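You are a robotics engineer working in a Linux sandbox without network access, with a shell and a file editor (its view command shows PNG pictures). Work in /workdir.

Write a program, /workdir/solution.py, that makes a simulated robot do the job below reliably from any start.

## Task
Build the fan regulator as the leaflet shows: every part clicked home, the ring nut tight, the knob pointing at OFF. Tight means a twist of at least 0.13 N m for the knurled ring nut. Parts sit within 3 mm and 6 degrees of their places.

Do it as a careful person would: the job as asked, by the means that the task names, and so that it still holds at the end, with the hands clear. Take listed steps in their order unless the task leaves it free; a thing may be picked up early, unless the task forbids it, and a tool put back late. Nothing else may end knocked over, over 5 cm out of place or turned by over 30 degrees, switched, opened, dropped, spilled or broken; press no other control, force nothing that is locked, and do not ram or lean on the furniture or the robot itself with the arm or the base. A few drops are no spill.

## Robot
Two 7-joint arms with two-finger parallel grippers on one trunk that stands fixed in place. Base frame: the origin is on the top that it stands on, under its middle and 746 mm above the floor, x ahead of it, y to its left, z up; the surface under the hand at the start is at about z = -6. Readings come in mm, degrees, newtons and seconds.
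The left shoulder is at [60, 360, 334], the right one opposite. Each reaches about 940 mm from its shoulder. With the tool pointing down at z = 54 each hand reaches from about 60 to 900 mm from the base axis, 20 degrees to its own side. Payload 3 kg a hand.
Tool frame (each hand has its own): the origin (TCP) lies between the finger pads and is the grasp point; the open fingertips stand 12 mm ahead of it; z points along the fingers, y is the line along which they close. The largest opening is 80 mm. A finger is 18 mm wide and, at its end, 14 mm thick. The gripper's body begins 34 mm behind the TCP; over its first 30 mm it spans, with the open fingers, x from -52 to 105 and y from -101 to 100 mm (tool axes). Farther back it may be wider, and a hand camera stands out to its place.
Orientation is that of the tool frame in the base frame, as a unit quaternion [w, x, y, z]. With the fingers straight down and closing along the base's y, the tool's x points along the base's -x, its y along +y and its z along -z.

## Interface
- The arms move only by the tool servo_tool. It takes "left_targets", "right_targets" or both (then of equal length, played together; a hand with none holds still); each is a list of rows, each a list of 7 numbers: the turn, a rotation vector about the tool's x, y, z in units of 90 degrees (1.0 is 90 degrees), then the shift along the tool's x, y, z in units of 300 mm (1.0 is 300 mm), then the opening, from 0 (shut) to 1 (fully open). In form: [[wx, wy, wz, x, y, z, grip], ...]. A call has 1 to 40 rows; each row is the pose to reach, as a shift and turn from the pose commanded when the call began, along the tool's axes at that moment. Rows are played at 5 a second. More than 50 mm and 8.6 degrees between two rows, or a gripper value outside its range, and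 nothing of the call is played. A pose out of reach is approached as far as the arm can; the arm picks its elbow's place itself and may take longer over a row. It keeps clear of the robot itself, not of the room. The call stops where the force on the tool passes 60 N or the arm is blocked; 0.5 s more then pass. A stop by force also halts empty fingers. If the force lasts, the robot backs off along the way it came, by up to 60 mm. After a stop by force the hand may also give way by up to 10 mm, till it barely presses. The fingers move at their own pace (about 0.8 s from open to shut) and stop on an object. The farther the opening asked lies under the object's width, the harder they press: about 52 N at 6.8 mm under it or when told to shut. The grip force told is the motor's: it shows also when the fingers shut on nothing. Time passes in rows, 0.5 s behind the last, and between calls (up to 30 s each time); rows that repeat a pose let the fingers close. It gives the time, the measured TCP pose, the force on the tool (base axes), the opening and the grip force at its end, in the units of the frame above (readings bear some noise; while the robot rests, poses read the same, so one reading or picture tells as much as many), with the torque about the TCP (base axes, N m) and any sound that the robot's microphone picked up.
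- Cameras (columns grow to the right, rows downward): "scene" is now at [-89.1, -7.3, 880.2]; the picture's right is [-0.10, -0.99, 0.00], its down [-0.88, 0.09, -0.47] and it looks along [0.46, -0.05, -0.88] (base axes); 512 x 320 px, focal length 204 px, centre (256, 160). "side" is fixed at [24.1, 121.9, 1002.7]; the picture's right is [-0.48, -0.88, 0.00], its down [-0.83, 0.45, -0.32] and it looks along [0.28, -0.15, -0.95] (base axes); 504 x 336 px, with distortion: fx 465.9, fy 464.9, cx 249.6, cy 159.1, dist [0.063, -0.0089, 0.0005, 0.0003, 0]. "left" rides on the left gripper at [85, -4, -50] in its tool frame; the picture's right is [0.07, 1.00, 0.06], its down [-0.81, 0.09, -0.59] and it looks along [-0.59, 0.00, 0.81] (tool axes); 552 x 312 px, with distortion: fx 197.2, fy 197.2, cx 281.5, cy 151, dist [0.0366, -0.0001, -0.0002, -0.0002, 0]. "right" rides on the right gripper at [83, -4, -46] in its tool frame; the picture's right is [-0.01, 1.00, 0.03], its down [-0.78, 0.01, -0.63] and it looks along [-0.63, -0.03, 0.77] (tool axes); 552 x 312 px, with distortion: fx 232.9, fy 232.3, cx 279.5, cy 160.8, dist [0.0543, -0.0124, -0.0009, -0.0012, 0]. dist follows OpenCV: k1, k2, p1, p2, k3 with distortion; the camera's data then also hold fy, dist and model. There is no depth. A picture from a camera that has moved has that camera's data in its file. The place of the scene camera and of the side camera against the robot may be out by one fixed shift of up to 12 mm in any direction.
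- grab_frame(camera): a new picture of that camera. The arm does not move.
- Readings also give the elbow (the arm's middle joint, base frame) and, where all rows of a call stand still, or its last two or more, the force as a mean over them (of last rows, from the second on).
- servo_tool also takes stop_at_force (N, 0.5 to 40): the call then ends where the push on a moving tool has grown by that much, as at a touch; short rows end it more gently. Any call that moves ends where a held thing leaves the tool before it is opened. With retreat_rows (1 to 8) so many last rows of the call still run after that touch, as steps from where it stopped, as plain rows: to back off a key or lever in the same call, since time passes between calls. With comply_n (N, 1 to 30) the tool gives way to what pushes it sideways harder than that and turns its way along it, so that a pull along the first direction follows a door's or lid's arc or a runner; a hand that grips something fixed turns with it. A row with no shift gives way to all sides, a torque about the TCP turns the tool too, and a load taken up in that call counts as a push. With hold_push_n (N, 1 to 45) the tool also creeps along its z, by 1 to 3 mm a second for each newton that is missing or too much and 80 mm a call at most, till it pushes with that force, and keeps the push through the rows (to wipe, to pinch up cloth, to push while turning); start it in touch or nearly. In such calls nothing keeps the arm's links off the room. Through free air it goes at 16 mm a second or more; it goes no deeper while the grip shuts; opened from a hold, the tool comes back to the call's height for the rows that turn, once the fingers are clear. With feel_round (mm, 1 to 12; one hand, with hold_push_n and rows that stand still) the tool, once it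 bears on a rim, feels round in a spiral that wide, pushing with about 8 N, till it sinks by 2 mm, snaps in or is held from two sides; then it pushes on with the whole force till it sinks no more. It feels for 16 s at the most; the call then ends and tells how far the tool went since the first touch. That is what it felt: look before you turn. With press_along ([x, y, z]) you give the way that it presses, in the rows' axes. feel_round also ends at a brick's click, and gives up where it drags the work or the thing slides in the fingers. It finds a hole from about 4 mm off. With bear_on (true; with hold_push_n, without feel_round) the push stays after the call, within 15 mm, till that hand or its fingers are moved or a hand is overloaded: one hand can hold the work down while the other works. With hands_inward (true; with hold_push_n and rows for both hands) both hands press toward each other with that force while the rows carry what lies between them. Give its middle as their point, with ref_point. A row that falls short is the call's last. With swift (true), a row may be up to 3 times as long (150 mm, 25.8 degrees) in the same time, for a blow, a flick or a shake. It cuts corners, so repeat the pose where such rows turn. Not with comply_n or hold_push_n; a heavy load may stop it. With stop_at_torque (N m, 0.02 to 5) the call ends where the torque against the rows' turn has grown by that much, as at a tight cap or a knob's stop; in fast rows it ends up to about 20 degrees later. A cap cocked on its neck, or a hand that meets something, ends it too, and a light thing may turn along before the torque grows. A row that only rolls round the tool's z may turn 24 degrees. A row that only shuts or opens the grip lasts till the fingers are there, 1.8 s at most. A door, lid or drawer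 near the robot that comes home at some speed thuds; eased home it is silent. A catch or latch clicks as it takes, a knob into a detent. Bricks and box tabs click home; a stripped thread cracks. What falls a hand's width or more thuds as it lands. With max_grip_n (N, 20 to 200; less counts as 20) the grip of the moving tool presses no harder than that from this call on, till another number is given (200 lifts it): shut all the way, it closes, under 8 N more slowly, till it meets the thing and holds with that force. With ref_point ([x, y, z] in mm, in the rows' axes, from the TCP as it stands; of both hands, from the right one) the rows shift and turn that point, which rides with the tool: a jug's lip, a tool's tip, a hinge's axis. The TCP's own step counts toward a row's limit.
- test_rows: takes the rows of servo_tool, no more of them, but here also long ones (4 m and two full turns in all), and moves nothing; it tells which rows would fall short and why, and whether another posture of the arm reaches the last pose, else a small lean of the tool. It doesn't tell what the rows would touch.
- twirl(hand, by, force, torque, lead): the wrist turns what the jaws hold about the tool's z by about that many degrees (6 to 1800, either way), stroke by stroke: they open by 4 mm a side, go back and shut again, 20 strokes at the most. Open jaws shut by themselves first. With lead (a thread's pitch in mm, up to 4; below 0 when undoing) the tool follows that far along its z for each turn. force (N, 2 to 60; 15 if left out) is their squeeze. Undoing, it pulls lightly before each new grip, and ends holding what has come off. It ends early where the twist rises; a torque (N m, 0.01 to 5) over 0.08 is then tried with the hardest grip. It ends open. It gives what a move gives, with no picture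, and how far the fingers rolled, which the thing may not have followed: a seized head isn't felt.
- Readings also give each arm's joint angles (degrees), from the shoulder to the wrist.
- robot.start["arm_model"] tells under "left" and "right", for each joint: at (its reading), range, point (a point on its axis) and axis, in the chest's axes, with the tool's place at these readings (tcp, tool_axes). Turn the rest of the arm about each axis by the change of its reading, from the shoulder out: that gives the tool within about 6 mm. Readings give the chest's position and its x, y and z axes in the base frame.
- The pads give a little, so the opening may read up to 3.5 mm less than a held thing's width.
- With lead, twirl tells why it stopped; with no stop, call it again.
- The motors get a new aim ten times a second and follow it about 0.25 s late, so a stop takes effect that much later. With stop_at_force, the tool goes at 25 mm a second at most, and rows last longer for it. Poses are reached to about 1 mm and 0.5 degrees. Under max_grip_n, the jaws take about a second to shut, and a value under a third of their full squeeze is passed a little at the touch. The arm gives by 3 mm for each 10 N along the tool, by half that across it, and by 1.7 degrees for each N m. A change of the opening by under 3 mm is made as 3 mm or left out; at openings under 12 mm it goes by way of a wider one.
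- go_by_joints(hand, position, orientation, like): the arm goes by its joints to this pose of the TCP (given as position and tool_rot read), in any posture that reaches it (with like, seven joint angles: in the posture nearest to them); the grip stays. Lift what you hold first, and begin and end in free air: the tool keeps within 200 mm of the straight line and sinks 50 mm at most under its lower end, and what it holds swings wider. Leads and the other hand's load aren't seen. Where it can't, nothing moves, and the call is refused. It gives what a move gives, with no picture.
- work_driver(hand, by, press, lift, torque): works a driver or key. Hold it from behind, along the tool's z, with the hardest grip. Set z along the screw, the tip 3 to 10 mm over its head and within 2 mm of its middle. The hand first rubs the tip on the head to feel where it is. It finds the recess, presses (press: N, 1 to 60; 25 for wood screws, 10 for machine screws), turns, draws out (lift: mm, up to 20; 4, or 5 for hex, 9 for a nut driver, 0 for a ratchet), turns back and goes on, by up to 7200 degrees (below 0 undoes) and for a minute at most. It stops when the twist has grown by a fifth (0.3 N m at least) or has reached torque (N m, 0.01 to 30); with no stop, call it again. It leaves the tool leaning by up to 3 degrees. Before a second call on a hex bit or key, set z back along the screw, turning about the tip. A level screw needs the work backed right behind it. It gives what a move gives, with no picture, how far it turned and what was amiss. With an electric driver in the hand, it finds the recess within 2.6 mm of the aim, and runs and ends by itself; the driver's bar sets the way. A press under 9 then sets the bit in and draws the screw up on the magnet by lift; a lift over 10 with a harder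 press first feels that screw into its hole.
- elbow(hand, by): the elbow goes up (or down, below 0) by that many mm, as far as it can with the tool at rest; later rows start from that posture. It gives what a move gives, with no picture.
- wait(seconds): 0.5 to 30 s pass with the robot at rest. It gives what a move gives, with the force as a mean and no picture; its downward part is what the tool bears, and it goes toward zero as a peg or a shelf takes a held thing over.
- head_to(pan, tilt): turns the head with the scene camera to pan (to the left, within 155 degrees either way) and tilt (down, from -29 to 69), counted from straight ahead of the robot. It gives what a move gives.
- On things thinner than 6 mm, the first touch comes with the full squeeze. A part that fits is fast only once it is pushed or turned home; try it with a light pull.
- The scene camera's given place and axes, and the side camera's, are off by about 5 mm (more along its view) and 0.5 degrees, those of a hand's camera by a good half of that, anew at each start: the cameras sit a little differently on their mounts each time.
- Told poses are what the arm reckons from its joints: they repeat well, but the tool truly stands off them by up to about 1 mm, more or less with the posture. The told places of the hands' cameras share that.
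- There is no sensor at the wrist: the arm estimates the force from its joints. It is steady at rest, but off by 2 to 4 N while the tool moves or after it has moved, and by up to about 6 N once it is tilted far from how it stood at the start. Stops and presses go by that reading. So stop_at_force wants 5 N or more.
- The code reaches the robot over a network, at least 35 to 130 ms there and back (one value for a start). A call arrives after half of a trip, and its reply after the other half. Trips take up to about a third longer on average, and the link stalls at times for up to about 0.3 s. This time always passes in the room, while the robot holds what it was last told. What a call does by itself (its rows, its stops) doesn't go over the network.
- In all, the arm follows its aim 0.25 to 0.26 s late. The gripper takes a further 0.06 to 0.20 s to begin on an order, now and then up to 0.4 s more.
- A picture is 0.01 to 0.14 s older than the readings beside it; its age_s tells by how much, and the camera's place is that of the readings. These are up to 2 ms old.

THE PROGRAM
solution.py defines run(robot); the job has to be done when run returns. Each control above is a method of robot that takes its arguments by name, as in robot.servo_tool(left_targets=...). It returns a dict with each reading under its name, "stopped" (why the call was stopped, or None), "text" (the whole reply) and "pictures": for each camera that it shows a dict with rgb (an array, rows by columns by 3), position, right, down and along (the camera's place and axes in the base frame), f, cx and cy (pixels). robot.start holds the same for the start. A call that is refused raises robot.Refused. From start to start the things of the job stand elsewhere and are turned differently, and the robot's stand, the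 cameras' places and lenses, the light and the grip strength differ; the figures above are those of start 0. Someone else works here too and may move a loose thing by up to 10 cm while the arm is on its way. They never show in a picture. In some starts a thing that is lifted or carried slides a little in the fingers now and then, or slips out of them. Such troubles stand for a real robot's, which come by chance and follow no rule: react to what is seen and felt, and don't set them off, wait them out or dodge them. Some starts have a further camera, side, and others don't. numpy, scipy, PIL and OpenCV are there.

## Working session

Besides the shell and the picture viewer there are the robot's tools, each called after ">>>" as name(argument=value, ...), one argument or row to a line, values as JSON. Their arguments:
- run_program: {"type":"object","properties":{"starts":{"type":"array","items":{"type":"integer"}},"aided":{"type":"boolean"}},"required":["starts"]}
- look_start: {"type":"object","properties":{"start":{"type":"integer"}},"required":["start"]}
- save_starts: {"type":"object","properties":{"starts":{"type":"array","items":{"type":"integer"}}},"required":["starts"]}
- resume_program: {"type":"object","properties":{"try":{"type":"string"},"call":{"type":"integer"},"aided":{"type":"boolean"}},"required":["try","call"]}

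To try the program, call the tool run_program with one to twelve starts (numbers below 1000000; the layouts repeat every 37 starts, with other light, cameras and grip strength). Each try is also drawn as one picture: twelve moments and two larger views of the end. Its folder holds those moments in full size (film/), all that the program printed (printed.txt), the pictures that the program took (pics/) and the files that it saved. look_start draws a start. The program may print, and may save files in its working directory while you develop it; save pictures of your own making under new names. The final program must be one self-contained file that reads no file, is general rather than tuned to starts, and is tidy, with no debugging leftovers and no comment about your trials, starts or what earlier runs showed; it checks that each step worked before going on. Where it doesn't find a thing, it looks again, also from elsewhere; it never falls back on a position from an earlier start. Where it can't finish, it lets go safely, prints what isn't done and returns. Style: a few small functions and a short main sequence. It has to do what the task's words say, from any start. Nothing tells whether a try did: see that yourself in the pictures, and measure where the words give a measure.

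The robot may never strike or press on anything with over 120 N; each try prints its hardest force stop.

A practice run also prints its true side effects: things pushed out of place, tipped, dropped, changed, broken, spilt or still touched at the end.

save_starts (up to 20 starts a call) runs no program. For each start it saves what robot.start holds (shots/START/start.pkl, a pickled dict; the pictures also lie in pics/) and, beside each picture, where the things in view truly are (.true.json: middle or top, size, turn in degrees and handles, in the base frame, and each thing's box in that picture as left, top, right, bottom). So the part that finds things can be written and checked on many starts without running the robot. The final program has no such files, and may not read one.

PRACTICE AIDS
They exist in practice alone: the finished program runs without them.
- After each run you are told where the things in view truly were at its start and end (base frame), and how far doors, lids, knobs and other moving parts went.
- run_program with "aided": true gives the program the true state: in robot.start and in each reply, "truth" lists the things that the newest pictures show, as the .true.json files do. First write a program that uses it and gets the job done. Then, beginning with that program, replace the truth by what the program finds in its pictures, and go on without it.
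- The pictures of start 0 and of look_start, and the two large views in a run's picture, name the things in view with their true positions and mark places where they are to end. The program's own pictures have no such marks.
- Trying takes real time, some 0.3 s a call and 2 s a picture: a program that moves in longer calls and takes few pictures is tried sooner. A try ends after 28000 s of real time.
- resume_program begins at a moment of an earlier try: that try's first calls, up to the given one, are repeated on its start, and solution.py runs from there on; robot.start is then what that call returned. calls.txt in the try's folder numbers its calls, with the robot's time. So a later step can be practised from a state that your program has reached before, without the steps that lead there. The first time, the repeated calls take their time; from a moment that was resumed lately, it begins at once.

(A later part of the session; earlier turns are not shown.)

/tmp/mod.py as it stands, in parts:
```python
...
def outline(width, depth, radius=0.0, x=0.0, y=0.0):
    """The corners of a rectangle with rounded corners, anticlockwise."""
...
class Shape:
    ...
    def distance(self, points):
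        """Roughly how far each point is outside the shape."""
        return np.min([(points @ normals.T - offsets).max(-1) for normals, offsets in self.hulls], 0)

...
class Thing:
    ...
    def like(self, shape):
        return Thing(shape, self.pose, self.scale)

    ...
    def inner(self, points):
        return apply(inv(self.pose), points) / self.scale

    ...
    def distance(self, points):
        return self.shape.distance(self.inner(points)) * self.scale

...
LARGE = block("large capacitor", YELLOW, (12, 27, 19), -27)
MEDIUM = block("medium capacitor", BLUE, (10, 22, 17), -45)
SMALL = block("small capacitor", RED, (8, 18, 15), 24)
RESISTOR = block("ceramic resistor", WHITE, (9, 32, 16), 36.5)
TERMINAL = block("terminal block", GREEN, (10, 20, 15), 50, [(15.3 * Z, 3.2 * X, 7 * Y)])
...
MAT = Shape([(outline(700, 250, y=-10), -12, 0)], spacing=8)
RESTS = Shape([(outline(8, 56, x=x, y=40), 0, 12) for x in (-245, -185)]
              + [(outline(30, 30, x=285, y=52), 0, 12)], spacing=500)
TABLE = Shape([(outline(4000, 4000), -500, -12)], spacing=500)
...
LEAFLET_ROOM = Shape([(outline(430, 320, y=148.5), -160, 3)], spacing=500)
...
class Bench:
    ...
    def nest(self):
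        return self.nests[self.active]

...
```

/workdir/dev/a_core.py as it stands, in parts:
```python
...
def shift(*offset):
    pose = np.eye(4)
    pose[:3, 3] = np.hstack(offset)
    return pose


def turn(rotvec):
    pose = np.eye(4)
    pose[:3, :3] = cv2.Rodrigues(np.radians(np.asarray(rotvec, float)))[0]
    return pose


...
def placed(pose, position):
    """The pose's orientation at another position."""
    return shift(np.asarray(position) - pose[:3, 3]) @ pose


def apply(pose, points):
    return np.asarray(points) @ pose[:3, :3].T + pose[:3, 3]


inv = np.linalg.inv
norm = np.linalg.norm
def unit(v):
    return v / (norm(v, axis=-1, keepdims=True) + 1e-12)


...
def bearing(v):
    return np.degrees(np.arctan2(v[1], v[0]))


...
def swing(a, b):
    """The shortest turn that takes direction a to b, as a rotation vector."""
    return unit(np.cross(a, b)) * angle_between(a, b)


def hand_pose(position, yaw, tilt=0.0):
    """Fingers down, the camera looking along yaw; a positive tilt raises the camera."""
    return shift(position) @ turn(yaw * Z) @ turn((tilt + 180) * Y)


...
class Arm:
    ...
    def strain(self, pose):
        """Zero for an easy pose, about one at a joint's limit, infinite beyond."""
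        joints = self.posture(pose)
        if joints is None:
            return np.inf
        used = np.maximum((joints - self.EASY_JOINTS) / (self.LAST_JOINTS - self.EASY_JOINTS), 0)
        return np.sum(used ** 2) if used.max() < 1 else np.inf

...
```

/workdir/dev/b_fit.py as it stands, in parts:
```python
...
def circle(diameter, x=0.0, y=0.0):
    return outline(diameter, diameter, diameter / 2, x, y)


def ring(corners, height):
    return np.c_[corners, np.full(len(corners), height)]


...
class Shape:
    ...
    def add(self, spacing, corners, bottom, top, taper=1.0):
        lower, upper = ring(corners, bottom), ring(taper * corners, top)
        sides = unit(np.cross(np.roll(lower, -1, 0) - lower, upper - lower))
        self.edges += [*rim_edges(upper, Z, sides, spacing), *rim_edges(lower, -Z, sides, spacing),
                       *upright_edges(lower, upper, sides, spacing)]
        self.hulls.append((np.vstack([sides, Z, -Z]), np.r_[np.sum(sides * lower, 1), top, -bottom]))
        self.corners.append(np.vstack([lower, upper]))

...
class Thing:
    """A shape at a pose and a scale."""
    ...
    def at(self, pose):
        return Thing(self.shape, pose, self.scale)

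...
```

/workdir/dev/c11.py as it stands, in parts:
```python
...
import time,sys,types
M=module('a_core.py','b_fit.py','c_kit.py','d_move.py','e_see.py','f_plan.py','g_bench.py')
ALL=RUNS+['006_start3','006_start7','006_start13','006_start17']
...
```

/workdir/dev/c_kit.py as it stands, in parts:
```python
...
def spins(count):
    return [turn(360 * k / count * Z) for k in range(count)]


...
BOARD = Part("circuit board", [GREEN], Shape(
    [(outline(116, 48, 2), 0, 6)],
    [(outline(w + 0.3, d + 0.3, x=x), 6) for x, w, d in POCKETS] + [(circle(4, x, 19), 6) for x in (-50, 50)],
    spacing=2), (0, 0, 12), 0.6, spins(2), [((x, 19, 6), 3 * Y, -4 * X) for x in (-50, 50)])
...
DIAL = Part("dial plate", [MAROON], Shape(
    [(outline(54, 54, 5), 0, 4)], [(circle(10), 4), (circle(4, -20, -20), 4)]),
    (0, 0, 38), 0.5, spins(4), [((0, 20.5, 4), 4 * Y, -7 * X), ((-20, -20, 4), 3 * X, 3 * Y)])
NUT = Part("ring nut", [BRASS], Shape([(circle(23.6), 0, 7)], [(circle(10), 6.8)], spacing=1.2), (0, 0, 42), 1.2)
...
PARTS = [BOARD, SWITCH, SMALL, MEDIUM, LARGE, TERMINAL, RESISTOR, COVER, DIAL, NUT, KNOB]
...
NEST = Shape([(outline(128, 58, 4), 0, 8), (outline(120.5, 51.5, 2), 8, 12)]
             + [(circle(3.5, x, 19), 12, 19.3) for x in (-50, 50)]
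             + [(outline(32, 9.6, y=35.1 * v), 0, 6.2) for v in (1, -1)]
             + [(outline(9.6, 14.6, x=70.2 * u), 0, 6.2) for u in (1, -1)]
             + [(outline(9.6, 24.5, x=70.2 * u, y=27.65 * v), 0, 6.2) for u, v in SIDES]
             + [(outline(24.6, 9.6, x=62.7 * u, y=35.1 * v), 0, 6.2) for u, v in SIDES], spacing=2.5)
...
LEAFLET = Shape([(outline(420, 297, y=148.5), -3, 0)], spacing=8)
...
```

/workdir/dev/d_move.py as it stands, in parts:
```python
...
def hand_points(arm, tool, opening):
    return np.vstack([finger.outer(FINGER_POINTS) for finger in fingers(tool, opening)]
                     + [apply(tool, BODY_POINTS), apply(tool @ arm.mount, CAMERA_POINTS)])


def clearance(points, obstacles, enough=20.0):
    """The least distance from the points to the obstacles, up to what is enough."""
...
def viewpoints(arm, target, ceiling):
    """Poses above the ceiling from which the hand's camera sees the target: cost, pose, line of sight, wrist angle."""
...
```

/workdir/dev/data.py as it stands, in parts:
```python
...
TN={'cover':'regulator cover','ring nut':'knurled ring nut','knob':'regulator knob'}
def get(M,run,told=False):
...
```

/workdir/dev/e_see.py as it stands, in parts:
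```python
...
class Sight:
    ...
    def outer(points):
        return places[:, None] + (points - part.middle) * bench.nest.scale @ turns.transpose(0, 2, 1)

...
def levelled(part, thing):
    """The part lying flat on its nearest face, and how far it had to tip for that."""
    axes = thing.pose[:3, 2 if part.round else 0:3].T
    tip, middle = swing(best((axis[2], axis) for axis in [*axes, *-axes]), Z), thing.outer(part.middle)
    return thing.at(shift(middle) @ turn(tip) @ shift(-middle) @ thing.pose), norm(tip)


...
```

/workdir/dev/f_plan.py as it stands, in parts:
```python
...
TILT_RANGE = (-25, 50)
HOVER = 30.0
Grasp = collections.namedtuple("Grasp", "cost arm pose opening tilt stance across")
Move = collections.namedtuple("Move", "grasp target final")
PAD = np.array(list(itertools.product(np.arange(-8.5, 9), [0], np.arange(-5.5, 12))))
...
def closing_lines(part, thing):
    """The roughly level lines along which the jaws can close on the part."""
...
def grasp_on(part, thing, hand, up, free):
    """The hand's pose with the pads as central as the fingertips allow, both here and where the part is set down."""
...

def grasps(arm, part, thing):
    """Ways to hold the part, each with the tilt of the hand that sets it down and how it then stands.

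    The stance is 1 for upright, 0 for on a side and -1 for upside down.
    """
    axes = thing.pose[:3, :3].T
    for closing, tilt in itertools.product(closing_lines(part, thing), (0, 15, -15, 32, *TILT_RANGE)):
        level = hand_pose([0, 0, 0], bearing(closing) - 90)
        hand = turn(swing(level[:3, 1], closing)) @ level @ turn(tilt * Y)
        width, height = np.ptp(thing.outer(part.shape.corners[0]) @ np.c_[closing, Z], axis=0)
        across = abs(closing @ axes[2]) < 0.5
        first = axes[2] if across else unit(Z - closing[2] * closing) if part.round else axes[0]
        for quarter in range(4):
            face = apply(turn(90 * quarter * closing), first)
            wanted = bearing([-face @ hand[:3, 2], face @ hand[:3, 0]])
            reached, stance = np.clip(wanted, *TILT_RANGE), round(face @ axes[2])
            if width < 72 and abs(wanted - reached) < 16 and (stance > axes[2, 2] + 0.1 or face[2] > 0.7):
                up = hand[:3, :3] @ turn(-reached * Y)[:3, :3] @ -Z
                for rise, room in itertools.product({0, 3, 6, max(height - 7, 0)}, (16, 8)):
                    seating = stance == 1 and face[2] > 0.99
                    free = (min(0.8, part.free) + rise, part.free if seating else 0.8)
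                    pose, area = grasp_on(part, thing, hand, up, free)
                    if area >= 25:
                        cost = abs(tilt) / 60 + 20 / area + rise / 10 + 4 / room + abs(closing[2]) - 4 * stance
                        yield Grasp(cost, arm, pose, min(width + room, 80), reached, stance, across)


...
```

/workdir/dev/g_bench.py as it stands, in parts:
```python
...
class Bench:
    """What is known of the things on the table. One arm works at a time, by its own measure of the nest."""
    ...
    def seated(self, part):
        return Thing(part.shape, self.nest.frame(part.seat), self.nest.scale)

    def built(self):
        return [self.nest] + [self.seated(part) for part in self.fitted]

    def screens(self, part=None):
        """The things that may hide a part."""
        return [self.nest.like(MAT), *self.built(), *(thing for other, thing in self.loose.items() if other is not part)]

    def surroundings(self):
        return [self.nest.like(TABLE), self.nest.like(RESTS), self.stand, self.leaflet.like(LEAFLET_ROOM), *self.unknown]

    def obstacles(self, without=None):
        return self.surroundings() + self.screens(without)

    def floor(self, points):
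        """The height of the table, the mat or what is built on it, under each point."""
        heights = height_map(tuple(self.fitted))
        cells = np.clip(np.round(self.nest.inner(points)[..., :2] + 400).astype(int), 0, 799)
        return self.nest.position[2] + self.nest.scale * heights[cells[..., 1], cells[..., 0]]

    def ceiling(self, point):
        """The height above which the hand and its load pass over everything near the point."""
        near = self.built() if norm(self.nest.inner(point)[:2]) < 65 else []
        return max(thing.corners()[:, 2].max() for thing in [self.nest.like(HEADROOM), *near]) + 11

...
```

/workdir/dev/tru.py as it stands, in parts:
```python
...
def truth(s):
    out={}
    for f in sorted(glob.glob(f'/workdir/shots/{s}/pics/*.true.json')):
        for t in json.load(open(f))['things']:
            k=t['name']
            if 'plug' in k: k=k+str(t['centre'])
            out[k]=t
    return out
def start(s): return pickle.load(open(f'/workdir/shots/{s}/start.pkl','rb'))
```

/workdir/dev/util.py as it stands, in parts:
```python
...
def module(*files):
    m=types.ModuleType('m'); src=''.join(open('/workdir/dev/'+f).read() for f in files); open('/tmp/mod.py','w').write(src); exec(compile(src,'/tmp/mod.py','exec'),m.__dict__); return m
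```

```bash
cd /workdir/dev && cp f_plan.py old/f_plan2.py && python - <<'E'
s=open('f_plan.py').read()
i=s.index("def grasps(")
head=s[:i].replace('HOVER = 30.0\n','').replace('"cost arm pose opening tilt stance across"','"cost pose width opening tilt across final"').replace('"grasp target final"','"arm grasp target"')
s=head+'''def turnings(part, thing, hand):
    """The faces that this hand can bring uppermost, each with the tilt at which it then sets the part down."""
    closing, axis = hand[:3, 1], thing.pose[:3, 2]
    first = axis if abs(closing @ axis) < 0.5 else unit(Z - closing[2] * closing) if part.round else thing.pose[:3, 0]
    for quarter in range(4):
        face = apply(turn(90 * quarter * closing), first)
        wanted = bearing([-face @ hand[:3, 2], face @ hand[:3, 0]])
        if abs(wanted - np.clip(wanted, *TILT_RANGE)) < 16 and (face @ axis > axis[2] + 0.1 or face[2] > 0.7):
            yield face, np.clip(wanted, *TILT_RANGE)


def grasps(part, thing):
    """Ways to hold the part; those that stand it up cost less, and those that can seat it least."""
    corners, (_, lengthwise, axis) = thing.outer(part.shape.corners[0]), thing.pose[:3, :3].T
    for closing, tilt in itertools.product(closing_lines(part, thing), (0, 15, -15, 32, *TILT_RANGE)):
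        level = hand_pose([0, 0, 0], bearing(closing) - 90)
        hand = turn(swing(level[:3, 1], closing)) @ level @ turn(tilt * Y)
        width, height = np.ptp(corners @ np.c_[closing, Z], axis=0)
        squarely = abs(closing @ lengthwise) > 0.99 or part.round or part is DIAL
        ready = axis[2] > 0.99 and squarely and abs(tilt) < (40 if part in (BOARD, DIAL) else 6)
        for (face, end_tilt), final, rise in itertools.product(
                turnings(part, thing, hand), {False, ready}, {0, 3, 6, max(height - 7, 0)}):
            up = (hand @ turn(-end_tilt * Y))[:3, :3] @ -Z
            pose, area = grasp_on(part, thing, hand, up, (min(0.8, part.free) + rise, part.free if final else 0.8))
            cost = abs(tilt) / 60 + 20 / (area + 1) + rise / 10 + abs(closing[2]) - 4 * face @ axis - 4 * final
            for room in (16, 8) if area >= 25 and width < 72 else ():
                yield Grasp(cost + 4 / room, pose, width, min(width + room, 80), end_tilt, abs(closing @ axis) < 0.5, final)


def effort(arm, pose, opening, obstacles):
    """The arm's strain in lowering the hand to the pose; infinite where the hand doesn't fit there."""
    points = hand_points(arm, pose, opening)
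    tips = apply(inv(pose), points)[:, 2] > 0
    if clearance(points[tips], obstacles, 1) < 0.2 or clearance(points[~tips], obstacles, 5) < 2.5:
        return np.inf
    return max(arm.strain(pose), arm.strain(shift(60 * Z) @ pose))


@functools.lru_cache
def easy_stages(arm):
    """Places and yaws between the arms, by how easily the arm tilts the hand there."""
    options = []
    for x, y, yaw in itertools.product(range(200, 441, 40), range(-200, 201, 40), range(0, 360, 30)):
        cost = abs(y) / 400 + abs(x - 300) / 400
        for tilt in TILT_RANGE:
            cost += arm.strain(hand_pose([x, y, 30], yaw, tilt)) if cost < 1.5 else 0
        options.append((cost, (x, y, 0), yaw))
    return [option[1:] for option in sorted(options) if option[0] < 1.5]


def stages(bench, part, arm):
    """Free, flat places, with a yaw at which the hand can tilt both ways there: the easiest first."""
    others = bench.obstacles(without=part)
    room = norm(part.shape.high - part.shape.low) / 2 + 22
    around = ring(np.vstack([circle(2 * room * share) for share in (0.2, 0.5, 0.75, 1)]), 4)
    for spot, yaw in easy_stages(arm):
        spot = spot + bench.floor(spot) * Z
        if (np.ptp(bench.floor(spot + 0.8 * around)) < 1 and clearance(spot + around, others, 4) > 3
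                and all(effort(arm, hand_pose(spot + 16 * Z, yaw, tilt), 50, others) < 2 for tilt in TILT_RANGE)):
            yield spot, yaw


def set_downs(thing, grasp, places):
    """The part's poses when this grasp sets it down at each of the places."""
    held = inv(grasp.pose) @ thing.pose
    for (spot, yaw), twist in itertools.product(places, [0] if grasp.across else [90, -90]):
        there = thing.at(hand_pose(spot, yaw + twist, grasp.tilt) @ held)
        corners = there.corners()
        yield shift(spot - [*corners.mean(0)[:2], corners[:, 2].min()]) @ there.pose


def seats(bench, part, thing, grasp, arm):
    """The part's poses in the regulator. The nut goes on with the wrist in the middle of its range."""
    seat = bench.seated(part).pose
    if part is NUT:
        yaw = bearing(seat[:3, 3] - arm.shoulder) - bearing(-grasp.pose[:3, 0]) + bearing(thing.pose[:3, 0])
        return [placed(turn(yaw * Z), seat[:3, 3])]
    return [seat @ spin for spin in spins(2 if part.small and not part.round else 1)]


def moves(bench, part, thing, count=6):
    """The best ways to bring the part a step nearer to its seat."""
    options, tried = [], set()
    others = bench.obstacles(without=part)
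    around_seat = bench.surroundings() + [other for key, other in bench.loose.items() if key is not part]
    places = {arm: list(itertools.islice(stages(bench, part, arm), 3)) for arm in bench.arms}
    for grasp, arm in itertools.product(sorted(grasps(part, thing), key=lambda grasp: grasp.cost), bench.arms):
        kind, cost = (arm, grasp.pose[:3, :3].tobytes(), grasp.tilt, grasp.final), grasp.cost + 0.5 * (arm is not bench.active)
        if kind in tried or len(options) == count and cost > min(options[-1][0], options[0][0] + 2):
            continue
        cost += effort(arm, grasp.pose, grasp.opening, others + [thing])
        if cost < np.inf:
            targets = seats(bench, part, thing, grasp, arm) if grasp.final else set_downs(thing, grasp, places[arm])
            for target in targets:
                there = effort(arm, target @ inv(thing.pose) @ grasp.pose, grasp.width + 8, around_seat if grasp.final else others)
                if there < np.inf:
                    tried.add(kind)
                    options.append((cost + there, Move(arm, grasp, target)))
            options = sorted(options, key=lambda option: option[0])[:count]
    moves.debug = options  # DEBUG
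    return [move for _, move in options]
'''
open('f_plan.py','w').write(s)
E
cat > p1.py <<'E'
from data import *
import time,sys,types
M=module('a_core.py','b_fit.py','c_kit.py','d_move.py','e_see.py','f_plan.py','g_bench.py')
globals().update({k:v for k,v in M.__dict__.items() if k[0]!='_' and k not in('sample',)})
def truth_thing(T,p,s,flip):
    t=T.get(TN.get(p.name,p.name))
    if not t: return None
    P=shift(t['centre'])@turn(t['yaw']*Z)
    if t['tilt']>5: P=P@turn(flip*(t['tilt'] if abs(t['tilt']-90)>4 else 90)*Y)
    return Thing(p.shape,P@shift(0,0,-(p.shape.high[2])*s/2),s)
def bench(n,flip):
    T=TR.truth(n); B=Bench(types.SimpleNamespace(start=TR.start(n))); b=T['regulator base']; s=b['size'][0]/128
    N=Thing(NEST,shift(*b['centre'][:2],b['foot_top_z'][0])@turn(b['yaw']*Z),s); B.nests=dict.fromkeys(B.arms,N)
    l=T['fan regulator leaflet']; B.leaflet=Thing(LEAFLET,shift(*l['centre'][:2],l['foot_top_z'][0])@turn(l['yaw']*Z)@shift(0,-96.4,4.7)@turn(60*X))
    for p in PARTS:
        th=truth_thing(T,p,s,flip)
        if th:
            e=np.vstack([th.outer(p.shape.edges[:,:3]),th.corners()]); dz=(B.floor(e)-e[:,2]).max()
            B.loose[p]=th.at(shift((dz if abs(dz)<3 else 0)*Z)@th.pose)
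    return B
def chain(B,p):
    out=''
    for k in range(5):
        mv=moves(B,p,B.loose[p])
        if not mv: return out+'NONE'
        m=mv[0]; B.active=m.arm; e=effort(m.arm,m.grasp.pose,m.grasp.opening,[])
        c=B.loose[p].outer(p.middle); nv=sum(clearance(hand_points(m.arm,o[1],80),B.obstacles())>10 for o in viewpoints(m.arm,c,B.ceiling(c))) if k==0 else 99
        out+=m.arm.side[0]+('(%.1f)'%e if e>.7 else '')+('[v%d]'%nv if nv<10 else '')
        if m.grasp.final: return out
        th=B.loose[p].at(m.target); fl,tip=levelled(p,th)
        if p.round and tip>45: a=th.pose[:3,2]; c=th.outer(p.middle); fl=th.at(shift(c)@turn(swing(a,a*[1,1,0]))@shift(-c)@th.pose)
        e=fl.corners(); B.loose[p]=fl.at(shift((B.floor(e)-e[:,2]).max()*Z)@fl.pose)
    return out+'LOOP'
if __name__=='__main__':
  for n in eval(sys.argv[1]):
    B=bench(n,int(sys.argv[2])); out=[]; t=time.time()
    for p in PARTS:
        if p in B.loose: c=B.loose[p].position; r=chain(B,p); out.append(p.name[:3]+':'+r+(str(c.round()) if r[-1] in 'EP' else '')); del B.loose[p]
        B.fitted.append(p)
    print(n,*out,'%.0fs'%(time.time()-t),flush=True)
E
export OMP_NUM_THREADS=1; python p1.py "[0]" 1
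```

```text
0 cir:r rot:rrr sma:llr med:rrr lar:rr ter:rrrrrLOOP[ 472. -363.   -1.] cer:rrr cov:r dia:r rin:l[v7] kno:l 19s
```

```bash
cd /workdir/dev && cat > p2.py <<'E'
from p1 import *
import p1
n,flip,name=int(sys.argv[1]),int(sys.argv[2]),sys.argv[3]; B=bench(n,flip); p=getattr(M,name)
for o in PARTS[:PARTS.index(p)]: B.loose.pop(o,0); B.fitted.append(o)
def mv(B,p,th):
    r=M.moves(B,p,th); print('thing',th.outer(p.middle),B.nest.inner(th.outer(p.middle)),'axis',th.pose[:3,2],'y',th.pose[:3,1])
    for c,m in M.moves.debug[:4]: g=m.grasp; print('   %.2f %.2f'%(c,g.cost),m.arm.side,g.pose[:3,2],'w%.0f end %.0f'%(g.width,g.tilt),g.across,g.final,m.target[:3,3],m.target[:3,2])
    return r
p1.moves=mv; print(chain(B,p))
E
python p2.py 0 1 TERMINAL; python p2.py 0 1 SWITCH;  python p2.py 0 1 MEDIUM
```

```text
thing [ 467.   -367.     -1.45] [401.41  83.24  -7.  ] axis [-0.77 -0.64  0.  ] y [ 0.64 -0.77  0.  ]
   0.41 0.39 right [-0. -0. -1.] w14 end 0 False False [325.99 116.54   9.61] [-0.87  0.5  -0.  ]
   0.41 0.39 right [-0. -0. -1.] w14 end 0 False False [356.54 125.99   9.61] [ 0.5  -0.87 -0.  ]
   0.41 0.39 right [-0. -0. -1.] w14 end 0 False False [363.46 114.01   9.61] [-0.5   0.87 -0.  ]
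   0.41 0.39 right [-0. -0. -1.] w14 end 0 False False [286.91 120.     9.61] [-1.  0. -0.]
thing [320.   120.     9.61] [-140.64  -20.12    5.  ] axis [-0.87  0.5   0.  ] y [-0.5  -0.87 -0.  ]
   0.39 0.39 right [-0.  0. -1.] w14 end 0 False False [325.99 116.54   9.61] [-0.87  0.5  -0.  ]
   0.39 0.39 right [-0.  0. -1.] w14 end 0 False False [356.54 125.99   9.61] [ 0.5  -0.87 -0.  ]
   0.39 0.39 right [-0.  0. -1.] w14 end 0 False False [363.46 114.01   9.61] [-0.5   0.87 -0.  ]
   0.39 0.39 right [-0.  0. -1.] w14 end 0 False False [286.91 120.     9.61] [-1.  0. -0.]
thing [320.   120.     9.61] [-140.64  -20.12    5.  ] axis [-0.87  0.5   0.  ] y [-0.5  -0.87 -0.  ]
   0.39 0.39 right [-0.  0. -1.] w14 end 0 False False [325.99 116.54   9.61] [-0.87  0.5  -0.  ]
   0.39 0.39 right [-0.  0. -1.] w14 end 0 False False [356.54 125.99   9.61] [ 0.5  -0.87 -0.  ]
   0.39 0.39 right [-0.  0. -1.] w14 end 0 False False [363.46 114.01   9.61] [-0.5   0.87 -0.  ]
   0.39 0.39 right [-0.  0. -1.] w14 end 0 False False [286.91 120.     9.61] [-1.  0. -0.]
thing [320.   120.     9.61] [-140.64  -20.12    5.  ] axis [-0.87  0.5   0.  ] y [-0.5  -0.87 -0.  ]
   0.39 0.39 right [-0.  0. -1.] w14 end 0 False False [325.99 116.54   9.61] [-0.87  0.5  -0.  ]
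   0.39 0.39 right [-0.  0. -1.] w14 end 0 False False [356.54 125.99   9.61] [ 0.5  -0.87 -0.  ]
   0.39 0.39 right [-0.  0. -1.] w14 end 0 False False [363.46 114.01   9.61] [-0.5   0.87 -0.  ]
   0.39 0.39 right [-0.  0. -1.] w14 end 0 False False [286.91 120.     9.61] [-1.  0. -0.]
thing [320.   120.     9.61] [-140.64  -20.12    5.  ] axis [-0.87  0.5   0.  ] y [-0.5  -0.87  0.  ]
   0.39 0.39 right [-0.  0. -1.] w14 end -0 False False [325.99 116.54   9.61] [-0.87  0.5  -0.  ]
   0.39 0.39 right [-0.  0. -1.] w14 end -0 False False [356.54 125.99   9.61] [ 0.5  -0.87 -0.  ]
   0.39 0.39 right [-0.  0. -1.] w14 end -0 False False [363.46 114.01   9.61] [-0.5   0.87 -0.  ]
   0.39 0.39 right [-0.  0. -1.] w14 end -0 False False [286.91 120.     9.61] [-1.  0. -0.]
rrrrrLOOP
thing [232.91 294.55  16.98] [-338.82  -94.29   13.  ] axis [-0.45 -0.89  0.  ] y [ 0.89 -0.45  0.  ]
   2.13 2.13 right [-0. -0. -1.] w17 end -0 False False [309.43 120.    16.98] [-1.  0. -0.]
   2.13 2.13 right [-0. -0. -1.] w17 end -0 False False [280.   189.43  16.98] [-0. -1. -0.]
   2.13 2.13 right [-0. -0. -1.] w17 end -0 False False [280.   130.57  16.98] [ 0.  1. -0.]
   2.13 2.13 right [-0. -0. -1.] w17 end -0 False False [280.   229.43  16.98] [-0. -1. -0.]
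thing [301.14 120.    16.98] [-142.78  -40.47   13.  ] axis [-1.  0.  0.] y [-0. -1. -0.]
   -2.58 -2.84 right [ 0.77 -0.   -0.64] w28 end -25 True False [287.62 120.     8.1 ] [-0.26 -0.    0.97]
   -2.35 -2.84 right [ 0.77 -0.   -0.64] w28 end -25 True False [280.   192.38   8.1 ] [-0.    0.26  0.97]
   -2.11 -2.84 right [ 0.77 -0.   -0.64] w28 end -25 True False [280.   152.38   8.1 ] [-0.    0.26  0.97]
   0.32 0.32 right [ 0.  0. -1.] w28 end -0 True False [250.57 120.    16.98] [1. 0. 0.]
thing [285.47 120.    13.3 ] [-144.55  -57.37    9.  ] axis [0. 0. 1.] y [ 0. -1. -0.]
   -7.63 -7.63 right [-0.  0. -1.] w28 end 0 True True [352.    -7.    17.91] [0. 0. 1.]
   -7.63 -7.63 right [ 0.  0. -1.] w28 end -0 True True [352.    -7.    17.91] [0. 0. 1.]
   -6.72 -7.63 left [ 0.  0. -1.] w28 end -0 True True [352.    -7.    17.91] [0. 0. 1.]
   -6.71 -7.63 left [-0.  0. -1.] w28 end 0 True True [352.    -7.    17.91] [0. 0. 1.]
rrr
thing [318.   -99.     9.61] [ 95.39 -47.11   5.  ] axis [ 0.78 -0.63  0.  ] y [0.63 0.78 0.  ]
   0.44 0.39 right [ 0. -0. -1.] w16 end -0 False False [313.21 123.92   9.61] [ 0.87 -0.5  -0.  ]
   0.44 0.39 right [ 0. -0. -1.] w16 end -0 False False [363.92 113.21   9.61] [-0.5   0.87 -0.  ]
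   0.44 0.39 right [ 0. -0. -1.] w16 end -0 False False [356.08 126.79   9.61] [ 0.5  -0.87 -0.  ]
   0.44 0.39 right [ 0. -0. -1.] w16 end -0 False False [272.16 120.     9.61] [ 1. -0. -0.]
thing [320.   120.     9.61] [-140.64  -20.12    5.  ] axis [ 0.87 -0.5   0.  ] y [ 0.5   0.87 -0.  ]
   -3.07 -3.07 right [-0.37  0.21 -0.91] w20 end 50 True False [358.99 121.76   6.19] [ 0.13 -0.22  0.97]
   -2.85 -3.07 right [-0.37  0.21 -0.91] w20 end 50 True False [277.97 120.     6.19] [ 0.26 -0.    0.97]
   -2.57 -3.07 left [-0.37  0.21 -0.91] w20 end 50 True False [278.99 158.24   6.19] [0.13 0.22 0.97]
   -2.57 -3.07 left [-0.37  0.21 -0.91] w20 end 50 True False [278.99 198.24   6.19] [0.13 0.22 0.97]
thing [360.   120.    12.84] [-136.1    23.03    8.5 ] axis [-0.  0.  1.] y [0.87 0.5  0.  ]
   -7.50 -7.50 right [ 0.  0. -1.] w20 end -0 True True [347.66  34.26  17.91] [0. 0. 1.]
   -6.98 -7.50 left [ 0.  0. -1.] w20 end 0 True True [347.66  34.26  17.91] [0. 0. 1.]
   -6.09 -7.50 left [ 0.  0. -1.] w20 end -0 True True [347.66  34.26  17.91] [0. 0. 1.]
   -3.68 -3.68 right [ 0. -0. -1.] w9 end -0 True False [320. 120.   5.] [-0. -0.  1.]
rrr
```

```bash
cd /workdir/dev && cat > p3.py <<'E'
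from p1 import *
for p in (SMALL,TERMINAL,MEDIUM,RESISTOR,LARGE):
  for s in (.92,.96,1.0):
    out=[]
    for flip in (1,-1):
        th=Thing(p.shape,turn(flip*90*Y),s); th=th.at(shift(-th.corners()[:,2].min()*Z)@th.pose)
        for tilt in (-25,50):
            hand=hand_pose([0,0,0],0,tilt)
            for face,e in turnings(p,th,hand):
                if face@th.pose[:3,2]>.9:
                    up=(hand@turn(-e*Y))[:3,:3]@-Z; pose,a=grasp_on(p,th,hand,up,(.8,.8)); out.append((tilt,int(e),int(a),(pose[:3,3]-th.outer(p.middle)).round(1)))
    print(p.name,s,out)
E
python p3.py; python - <<'E'
from p1 import *
B=bench(0,1); p=TERMINAL
for o in PARTS[:PARTS.index(p)]: B.loose.pop(o,0); B.fitted.append(o)
th=B.loose[p]; th=th.at(moves(B,p,th)[0].target)
for g in sorted(grasps(p,th),key=lambda g:g.cost)[:12]: print(round(g.cost,2),g.pose[:3,2],g.tilt,[effort(a,g.pose,g.opening,B.obstacles(p)+[th]) for a in B.arms])
E
```

```text
small capacitor 0.92 [(50, -25, 39, array([ 5.4,  0. , 11.9])), (-25, 50, 36, array([-5.1,  0. , 12. ]))]
small capacitor 0.96 [(50, -25, 44, array([ 5.1,  0. , 11.6])), (-25, 50, 45, array([-4.6,  0. , 11.8]))]
small capacitor 1.0 [(50, -25, 48, array([ 4.6,  0. , 11.7])), (-25, 50, 50, array([-5. ,  0. , 11.6]))]
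terminal block 0.92 [(50, -25, 59, array([ 5.1,  0. , 11.1])), (-25, 50, 60, array([-5.2,  0. , 11.1]))]
terminal block 0.96 [(50, -25, 67, array([ 4.8,  0. , 10.8])), (-25, 50, 72, array([-5. ,  0. , 10.7]))]
terminal block 1.0 [(50, -25, 76, array([ 4.5,  0. , 10.5])), (-25, 50, 84, array([-4.5,  0. , 10.5]))]
medium capacitor 0.92 [(50, -25, 67, array([ 4.2,  0. , 10.8])), (-25, 50, 74, array([-4.3,  0. , 11. ]))]
medium capacitor 0.96 [(50, -25, 71, array([ 4.2,  0. , 10.8])), (-25, 50, 87, array([-3.7,  0. , 10.8]))]
medium capacitor 1.0 [(50, -25, 80, array([ 3.3,  0. , 10.6])), (-25, 50, 94, array([-4.5,  0. , 10.5]))]
ceramic resistor 0.92 [(50, -25, 52, array([ 4.8,  0. , 11.4])), (-25, 50, 58, array([-4.4,  0. , 11.4]))]
ceramic resistor 0.96 [(50, -25, 59, array([ 4.5,  0. , 11.1])), (-25, 50, 64, array([-4.8,  0. , 11.2]))]
ceramic resistor 1.0 [(50, -25, 62, array([ 4. ,  0. , 11.2])), (-25, 50, 75, array([-4.3,  0. , 11. ]))]
large capacitor 0.92 [(50, -25, 99, array([ 3.3,  0. , 10.1])), (-25, 50, 116, array([-3.4,  0. , 10.1]))]
large capacitor 0.96 [(50, -25, 109, array([3. , 0. , 9.8])), (-25, 50, 131, array([-3.2,  0. ,  9.8]))]
large capacitor 1.0 [(50, -25, 120, array([2.7, 0. , 9.6])), (-25, 50, 143, array([-2.7,  0. ,  9.6]))]
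-3.01 [ 0.37 -0.21 -0.91] 50.0 [inf, inf]
-2.76 [ 0.37 -0.21 -0.91] 50.0 [inf, inf]
-2.58 [ 0.66 -0.38 -0.64] -25.0 [inf, inf]
-2.57 [ 0.37 -0.21 -0.91] 50.0 [inf, inf]
-2.33 [ 0.66 -0.38 -0.64] -25.0 [inf, inf]
-2.32 [ 0.37 -0.21 -0.91] 50.0 [inf, inf]
-2.29 [ 0.37 -0.21 -0.91] 50.0 [inf, inf]
-2.18 [ 0.66 -0.38 -0.64] -25.0 [inf, inf]
-2.04 [ 0.37 -0.21 -0.91] 50.0 [inf, inf]
-1.93 [ 0.66 -0.38 -0.64] -25.0 [inf, inf]
-1.93 [ 0.66 -0.38 -0.64] -25.0 [inf, inf]
-1.68 [ 0.66 -0.38 -0.64] -25.0 [inf, inf]
```

```bash
cd /workdir/dev && python - <<'E'
from p1 import *
B=bench(0,1); p=TERMINAL
for o in PARTS[:PARTS.index(p)]: B.loose.pop(o,0); B.fitted.append(o)
th=B.loose[p]; th=th.at(moves(B,p,th)[0].target); a=B.arms[0]
print(list(itertools.islice(stages(B,p,a),5)))
for g in sorted(grasps(p,th),key=lambda g:g.cost)[:4]:
    P=hand_points(a,g.pose,g.opening); print(round(g.cost,2),g.pose[:3,2],g.pose[:3,3],g.tilt,a.strain(g.pose),[round(float(o.distance(P).min()),1) for o in B.obstacles(p)+[th]])
    for o in B.obstacles(p):
        d=o.distance(P)
        if d.min()<2.5: print(apply(inv(g.pose),P[d<2.5])[:3],d[d<2.5][:3])
print([p.name for p in B.loose])
E
```

```text
[(array([320., 120.,   5.]), 150), (array([360., 120.,   5.]), 120), (array([280., 120.,   5.]), 180), (array([320., 120.,   5.]), 180), (array([ 280., -160.,    5.]), 120)]
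-3.01 [ 0.37 -0.21 -0.91] [315.53 122.58  20.67] 50.0 inf [12.0, 11.5, 62.7, 124.0, 1.0, 28.0, 38.5, 51.0, 68.3, 39.6, 44.0, 41.4, 205.4, 297.5, 397.6, 74.2, 8.0]
[[ 9.   17.22 12.  ]
 [ 9.   20.72 12.  ]
 [ 9.   24.22 12.  ]] [0.99 0.99 0.99]
-2.76 [ 0.37 -0.21 -0.91] [315.53 122.58  20.67] 50.0 inf [12.0, 12.9, 62.7, 124.0, 1.0, 29.4, 38.5, 51.0, 68.3, 39.6, 44.0, 41.4, 205.4, 297.5, 397.6, 74.2, 4.0]
[[ 9.   13.22 12.  ]
 [ 9.   16.72 12.  ]
 [ 9.   20.22 12.  ]] [0.99 0.99 0.99]
-2.58 [ 0.66 -0.38 -0.64] [315.6  122.54  20.66] -25.0 0.0 [12.1, 9.9, 1.4, 135.8, 1.1, 29.4, 45.8, 63.3, 82.3, 52.5, 57.9, 46.3, 217.8, 312.8, 405.0, 83.1, 8.0]
[[ -53.69  -31.   -285.  ]] [1.37]
[[-9.   17.22 12.  ]
 [-9.   20.72 12.  ]
 [-9.   24.22 12.  ]] [1.06 1.06 1.06]
-2.57 [ 0.37 -0.21 -0.91] [316.21 122.19  22.79] 50.0 inf [14.2, 11.7, 63.3, 124.5, 3.1, 28.7, 40.3, 50.6, 67.7, 38.9, 43.4, 43.6, 204.8, 296.8, 397.3, 74.0, 8.0]
['terminal block', 'ceramic resistor', 'cover', 'dial plate', 'ring nut', 'knob']
```

```bash
cd /workdir/dev && python - <<'E'
s=open('f_plan.py').read()
s=s.replace('''    others = bench.obstacles(without=part)
    room = norm''','''    others = bench.obstacles()
    room = norm''')
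s=s.replace('''        if (np.ptp(bench.floor(spot + 0.8 * around)) < 1 and clearance(spot + around, others, 4) > 3
                and all(effort(arm, hand_pose(spot + 16 * Z, yaw, tilt), 50, others) < 2 for tilt in TILT_RANGE)):''','''        hands = (hand_pose(spot + off, yaw, tilt) for off in ring(outline(16, 16), 16) for tilt in TILT_RANGE)
        if (np.ptp(bench.floor(spot + 0.8 * around)) < 1 and clearance(spot + around, others, 4) > 3
                and all(effort(arm, hand, 50, others) < 2 for hand in hands)):''')
open('f_plan.py','w').write(s)
E
export OMP_NUM_THREADS=1; python p1.py "range(0,37,2)" 1 >/tmp/o0 2>&1 & python p1.py "range(1,37,2)" -1 >/tmp/o1 2>&1; wait; cat /tmp/o0 /tmp/o1
```

```text
Still running in the background as job /tmp/bash_jobs.1000/7efc2ce0a575 (pid 4321).
```

```bash
cd /workdir/dev && sleep 60; cat /tmp/o0 /tmp/o1
```

```text
0 cir:r rot:rNONE[237. 302.  17.] sma:lrr med:rrr lar:rr ter:rrr cer:rrr cov:r dia:r rin:l[v7] kno:l 32s
2 cir:r rot:NONE[307. 310.  20.] sma:NONE[457. 287.  -1.] med:NONE[ 242. -180.   12.] lar:NONE[259. 141.  13.] ter:NONE[355. 175.  12.] cer:NONE[ 482. -160.   -0.] cov:r dia:r rin:l kno:l 27s
4 cir:r rot:NONE[284. 209.  17.] sma:rr med:rr lar:rr ter:rlr cer:lrlrlLOOP[ 157. -117.   -2.] cov:NONE[ 355. -124.    5.] dia:l rin:NONE[ 177. -321.   -6.] kno:l 48s
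6 cir:r rot:lr sma:rrr med:rrr lar:lr cer:rrr cov:r dia:r rin:l kno:r 26s
8 cir:r rot:rr sma:lNONE[ 247. -254.    6.] med:rNONE[369. 105.   7.] lar:r(0.9)r ter:rNONE[444. 139.   7.] cer:rNONE[187. 100.  -5.] cov:r dia:l rin:NONE[ 107. -251.  -10.] kno:l 37s
10 cir:r rot:rr sma:lr med:rNONE[271. -10.  11.] lar:rr ter:rrr cer:rNONE[174. -86.  -1.] cov:l dia:l rin:l[v3]l kno:l 37s
12 cir:r rot:NONE[414. 318.  16.] sma:lr med:rrr lar:rNONE[356. 272.   9.] ter:lrr cer:rrr cov:r dia:l rin:l kno:ll 28s
14 cir:l rot:NONE[257. 119.  18.] sma:NONE[258. -41.   9.] med:NONE[435. 104.  10.] lar:NONE[309. 372.  11.] ter:NONE[314. 166.  10.] cer:NONE[257.  74.   9.] cov:NONE[375. -98.   5.] dia:l rin:l kno:l 23s
16 cir:r rot:NONE[169. 107.   9.] sma:rr med:rr lar:rr ter:rNONE[ 140. -115.    1.] cer:r(0.7)r cov:NONE[ 317. -106.    8.] dia:l rin:NONE[ 151. -260.   -3.] kno:l 37s
18 cir:l rot:NONE[382. 364.  20.] sma:NONE[463.  87.  12.] med:NONE[336. 155.  13.] lar:NONE[521. 363.  14.] ter:NONE[311. 189.  13.] cer:NONE[220. -71.  12.] cov:r dia:r rin:l kno:l 21s
20 cir:r rot:rr sma:rrr med:rrr lar:llr ter:NONE[198. -28.   2.] cer:rrr cov:NONE[405. 122.   9.] dia:r rin:l kno:r 38s
22 cir:r rot:lNONE[312. 281.  23.] sma:ll med:lll lar:rrr ter:rr cer:ll cov:NONE[456. -18.  10.] dia:l rin:l kno:lll 35s
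24 cir:r rot:NONE[341. 311.  16.] sma:rrr med:NONE[463.  35.  -3.] lar:rrr ter:rr cer:NONE[173. -44.  -3.] cov:r dia:l rin:l kno:l 29s
26 cir:r rot:NONE[309. 203.  22.] sma:rr med:rrr lar:ll ter:NONE[ 156. -210.    2.] cer:lll cov:l dia:l kno:l 24s
28 cir:r rot:NONE[269. -11.  23.] sma:lNONE[416. 197.  14.] med:l(1.6)l lar:l(1.0)NONE[195. 183.   4.] ter:lNONE[226.  43.   8.] cer:lNONE[210.  -6.   3.] cov:l dia:l rin:l kno:l 32s
30 cir:r rot:r[v7]NONE[207. 262.  19.] sma:rrr med:rrr lar:r[v0]rr ter:rrr cer:rrl cov:l dia:l rin:l kno:lll 49s
32 cir:r rot:rr sma:rr med:lll lar:ll ter:lll cer:lll cov:NONE[ 326. -241.    8.] dia:l rin:l[v1] kno:l 35s
34 cir:r rot:NONE[267. 170.  23.] sma:rr med:rr lar:NONE[446. 392.  17.] ter:rr cer:NONE[205.  22.   4.] cov:r dia:r rin:l kno:l 47s
1 cir:r rot:rr sma:rrr med:rr lar:rr ter:rr cer:rrr cov:NONE[ 471. -205.    9.] dia:r rin:l kno:l 31s
3 cir:r rot:rll sma:rr med:rrr lar:r[v7]rr ter:rrr cer:rr cov:NONE[446. -89.   7.] dia:r rin:l kno:ll 35s
5 cir:r rot:lNONE[410. 282.  19.] sma:llr med:lr lar:rl(1.1)r ter:rrr cer:lr cov:r dia:l rin:l kno:l 42s
7 cir:r rot:ll sma:lll med:ll lar:rrr ter:rrr cer:rrr cov:NONE[455. -52.   7.] dia:r rin:NONE[ 229. -262.    4.] kno:l 38s
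9 cir:l rot:ll sma:ll med:ll lar:ll ter:lr(1.0)r cer:rrr cov:NONE[434. -42.   6.] dia:r rin:l kno:l 36s
11 cir:r rot:NONE[440. 293.  23.] sma:rNONE[ 282. -286.   14.] med:rr lar:rNONE[267. -10.  16.] ter:l(0.8)r cer:rl(1.5)r cov:r dia:l rin:l kno:l 29s
13 cir:NONE[342. 227.  20.] rot:rr sma:rrr med:rrr lar:NONE[198. 382.   3.] ter:r(1.3)r cer:rrr cov:r(1.0) dia:r rin:l kno:l 33s
15 cir:r rot:rNONE[435. 330.  10.] sma:rrr med:NONE[504. -75.  -2.] lar:rr ter:rrr cer:rrr cov:r dia:l rin:NONE[ 183. -350.   -6.] kno:l 42s
17 cir:r(0.9) rot:NONE[210. 125.   6.] sma:lNONE[406. 272.   9.] med:NONE[461. 124.  -2.] lar:lNONE[217. 444.  11.] ter:l(1.0)l cer:ll cov:l dia:l rin:NONE[ 290. -179.    2.] kno:l 31s
19 cir:r rot:rr sma:rr med:rNONE[459. 139.   9.] lar:rNONE[235. 327.  10.] ter:rr cer:rr cov:r dia:r rin:l kno:l 33s
21 cir:r rot:NONE[ 213. -111.   21.] sma:ll med:lNONE[ 319. -132.   13.] lar:lNONE[298. 434.  14.] ter:l(0.8)l cer:lNONE[ 468. -236.    1.] cov:l dia:l rin:l kno:l 39s
23 cir:r rot:rr sma:rrl med:lr lar:rrl ter:llr cer:rr cov:r dia:r rin:l[v7] kno:ll 30s
25 cir:r rot:NONE[325. 269.  22.] sma:NONE[459. 178.   2.] med:rr lar:rrr ter:rrr cer:rrr cov:r dia:r rin:l[v1]l kno:l 39s
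27 cir:r rot:NONE[258. 548.   9.] sma:NONE[322. 253.  12.] med:NONE[278. 383.  13.] lar:NONE[257. 418.  14.] ter:NONE[255. 162.  13.] cer:NONE[230.  -1.  12.] cov:NONE[374.  -4.   8.] dia:r rin:r kno:r 32s
29 cir:r rot:NONE[ 214. -120.   19.] sma:rNONE[382. 290.  10.] med:rNONE[388.  62.  11.] lar:ll ter:lNONE[143.  29.  -1.] cer:lNONE[ 303. -174.   10.] cov:l dia:l kno:l 42s
31 cir:r rot:NONE[ 240. -113.   19.] sma:NONE[406. 127.  10.] med:NONE[246. 143.  11.] lar:rNONE[214.  74.  12.] ter:lr cer:rll cov:l dia:l rin:l kno:l 29s
33 cir:r rot:rr sma:rrr med:NONE[478.  43.  -1.] lar:rr ter:rrr cer:rrr cov:NONE[434. -74.   6.] dia:r rin:l[v5] kno:l 48s
35 cir:r rot:lr sma:rrr med:r(1.1)r lar:ll ter:rrr cer:rrr cov:r dia:r rin:l[v5]l kno:l 41s
```

```bash
cd /workdir/dev && python - <<'E'
s=open('f_plan.py').read()
i=s.index("@functools.lru_cache\ndef easy_stages"); j=s.index("def seats(")
s=s[:i]+'''def stages(bench, part, arm):
    """Free places on the mat, the roomiest and handiest first."""
    radius = norm(part.shape.high - part.shape.low) / 2
    spots = bench.nest.outer(np.mgrid[-280:281:20, radius - 120:100 - radius:15, :1].T.reshape(-1, 3))
    room = np.min([thing.distance(spots + 5 * Z) for thing in bench.standing()], 0) - radius
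    score = np.minimum(room, 50) - norm(spots[:, :2] - [330, 60 * arm.sign], axis=1) / 10
    for _ in range(6):
        spot = spots[score.argmax()]
        score[norm(spots - spot, axis=1) < 50] = -np.inf
        yield spot


def set_downs(bench, part, thing, grasp, arm):
    """Poses in which this grasp can set the part down, and from which the hand can take it further."""
    held, others = inv(grasp.pose) @ thing.pose, bench.obstacles(without=part)
    for spot, yaw in itertools.product(stages(bench, part, arm), range(0, 360, 30)):
        there = thing.at(hand_pose(spot, yaw, grasp.tilt) @ held)
        corners, (x, _, z) = there.corners(), there.pose[:3, :3].T
        target = shift(spot - [*there.outer(part.middle)[:2], corners[:, 2].min()]) @ there.pose
        onward = [(x, 0), (-x, 0)] if abs(z[2]) > 0.7 else zip((-z, z), TILT_RANGE)
        if effort(arm, target @ inv(held), grasp.width + 16, others) < 0.6 and any(
                all(effort(arm, hand_pose(spot + off, bearing(way), tilt), part.size[1] + 16, others) < 0.6
                    for off in ring(outline(16, 16), 16)) for way, tilt in onward):
            yield target


'''+s[j:]
s=s.replace('''    places = {arm: list(itertools.islice(stages(bench, part, arm), 3)) for arm in bench.arms}
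''','')
s=s.replace('''            targets = seats(bench, part, thing, grasp, arm) if grasp.final else set_downs(thing, grasp, places[arm])
            for target in targets:
''','''            for target in itertools.islice((seats if grasp.final else set_downs)(bench, part, thing, grasp, arm), 2):
''')
s=s.replace('tilt across final','tilt final').replace("end_tilt, abs(closing @ axis) < 0.5, final)","end_tilt, final)")
open('f_plan.py','w').write(s)
s=open('g_bench.py').read()
i=s.index("    def screens("); j=s.index("    def floor(")
s=s[:i]+'''    def lying(self, without=None):
        return [thing for part, thing in self.loose.items() if part is not without]

    def screens(self, part=None):
        """The things that may hide a part."""
        return [self.nest.like(MAT), *self.built(), *self.lying(part)]

    def standing(self, without=None):
        """Everything that stands on the table or the mat."""
        return [self.nest.like(RESTS), self.stand, self.leaflet.like(LEAFLET_ROOM),
                *self.unknown, *self.lying(without), *self.built()]

    def obstacles(self, without=None):
        return [self.nest.like(TABLE), self.nest.like(MAT), *self.standing(without)]

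'''+s[j:]
open('g_bench.py','w').write(s)
s=open('f_plan.py').read()
s=s.replace("around_seat = bench.surroundings() + [other for key, other in bench.loose.items() if key is not part]","around_seat = others[:-len(bench.built())]")
open('f_plan.py','w').write(s)
E
cat > p4.py <<'E'
from p1 import *
for n,flip,name in eval(sys.argv[1]):
    B=bench(n,flip); p=getattr(M,name)
    for o in PARTS[:PARTS.index(p)]: B.loose.pop(o,0); B.fitted.append(o)
    th=B.loose[p]; names=['table','mat','rests','stand','leaf']+[o.name for o in B.loose if o is not p]+['nest']+['F'+o.name for o in B.fitted]+['self']
    print(n,name,th.outer(p.middle),B.nest.inner(th.outer(p.middle)),th.pose[:3,2],round(th.scale,3)); a=B.arms[0]
    for g in sorted(grasps(p,th),key=lambda g:g.cost)[:int(sys.argv[2])]:
        P=hand_points(a,g.pose,g.opening); print('  ',round(g.cost,2),g.pose[:3,2],int(g.opening),int(g.tilt),[round(float(a.strain(g.pose)),1) for a in B.arms],[(k,round(float(d.min()),1),apply(inv(g.pose),P[d.argmin()]).round().tolist()) for k,o in zip(names,B.obstacles(p)+[th]) for d in [o.distance(P)] if d.min()<2.5])
E
export OMP_NUM_THREADS=1; python p4.py "[(4,1,'COVER'),(1,1,'COVER'),(3,1,'COVER'),(22,1,'COVER'),(32,1,'COVER'),(13,1,'BOARD')]" 4
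```

```text
4 COVER [ 355.   -124.     19.06] [167.24  56.41  15.  ] [0. 0. 1.] 0.938
   -7.66 [ 0.  0. -1.] 70 0 [0.0, inf] []
   -7.66 [-0. -0. -1.] 70 0 [inf, 0.0] []
   -7.41 [ 0.  0. -1.] 62 0 [0.0, inf] []
   -7.41 [-0. -0. -1.] 62 0 [inf, 0.0] []
1 COVER [ 471.   -205.     23.18] [135.31 103.82  15.  ] [0. 0. 1.] 0.945
   -7.66 [ 0.  0. -1.] 70 0 [0.0, inf] [('leaf', -11.2, [-24.0, -103.0, -32.0])]
   -7.66 [-0. -0. -1.] 70 0 [inf, 0.0] [('leaf', -11.2, [24.0, 103.0, -32.0])]
   -7.41 [ 0.  0. -1.] 62 0 [0.0, inf] [('leaf', -11.2, [-24.0, -103.0, -32.0])]
   -7.41 [-0. -0. -1.] 62 0 [inf, 0.0] [('leaf', -11.2, [24.0, 103.0, -32.0])]
3 COVER [446.   -89.    21.53] [120.24 110.2   15.  ] [0. 0. 1.] 0.969
   -7.66 [ 0. -0. -1.] 72 0 [0.9, 0.0] [('leaf', -9.0, [-24.0, 103.0, -32.0])]
   -7.66 [-0.  0. -1.] 72 0 [0.0, inf] [('leaf', -9.0, [24.0, -103.0, -32.0])]
   -7.41 [ 0. -0. -1.] 64 0 [0.9, 0.0] [('leaf', -9.0, [-24.0, 103.0, -32.0])]
   -7.41 [-0.  0. -1.] 64 0 [0.0, inf] [('leaf', -9.0, [24.0, -103.0, -32.0])]
22 COVER [456.   -18.    24.65] [-20.86  95.61  15.  ] [0. 0. 1.] 0.977
   -7.66 [ 0. -0. -1.] 72 0 [inf, 0.0] [('leaf', -8.0, [-24.0, 103.0, -32.0]), ('Frotary switch', 0.6, [-12.0, -92.0, -32.0])]
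   -7.66 [-0.  0. -1.] 72 0 [0.0, inf] [('leaf', -8.0, [24.0, -103.0, -32.0]), ('Frotary switch', 0.6, [12.0, 92.0, -32.0])]
   -7.41 [ 0. -0. -1.] 64 0 [inf, 0.0] [('leaf', -8.0, [-24.0, 103.0, -32.0]), ('Frotary switch', 0.6, [-12.0, -92.0, -32.0])]
   -7.41 [-0.  0. -1.] 64 0 [0.0, inf] [('leaf', -8.0, [24.0, -103.0, -32.0]), ('Frotary switch', 0.6, [12.0, 92.0, -32.0])]
32 COVER [ 326.   -241.     22.53] [165.88  34.06  15.  ] [0. 0. 1.] 0.969
   -7.66 [ 0.  0. -1.] 72 0 [1.0, inf] []
   -7.66 [-0. -0. -1.] 72 0 [inf, 0.0] []
   -7.41 [ 0.  0. -1.] 64 0 [1.0, inf] []
   -7.41 [-0. -0. -1.] 64 0 [inf, 0.0] []
13 BOARD [342.   227.    22.95] [-215.7    43.82   15.  ] [0. 0. 1.] 0.93
   -7.53 [-0.  0. -1.] 60 0 [0.0, inf] []
   -7.53 [ 0. -0. -1.] 60 0 [inf, 0.5] []
   -7.28 [-0.  0. -1.] 52 0 [0.0, inf] []
   -7.28 [ 0. -0. -1.] 52 0 [inf, 0.5] []
```

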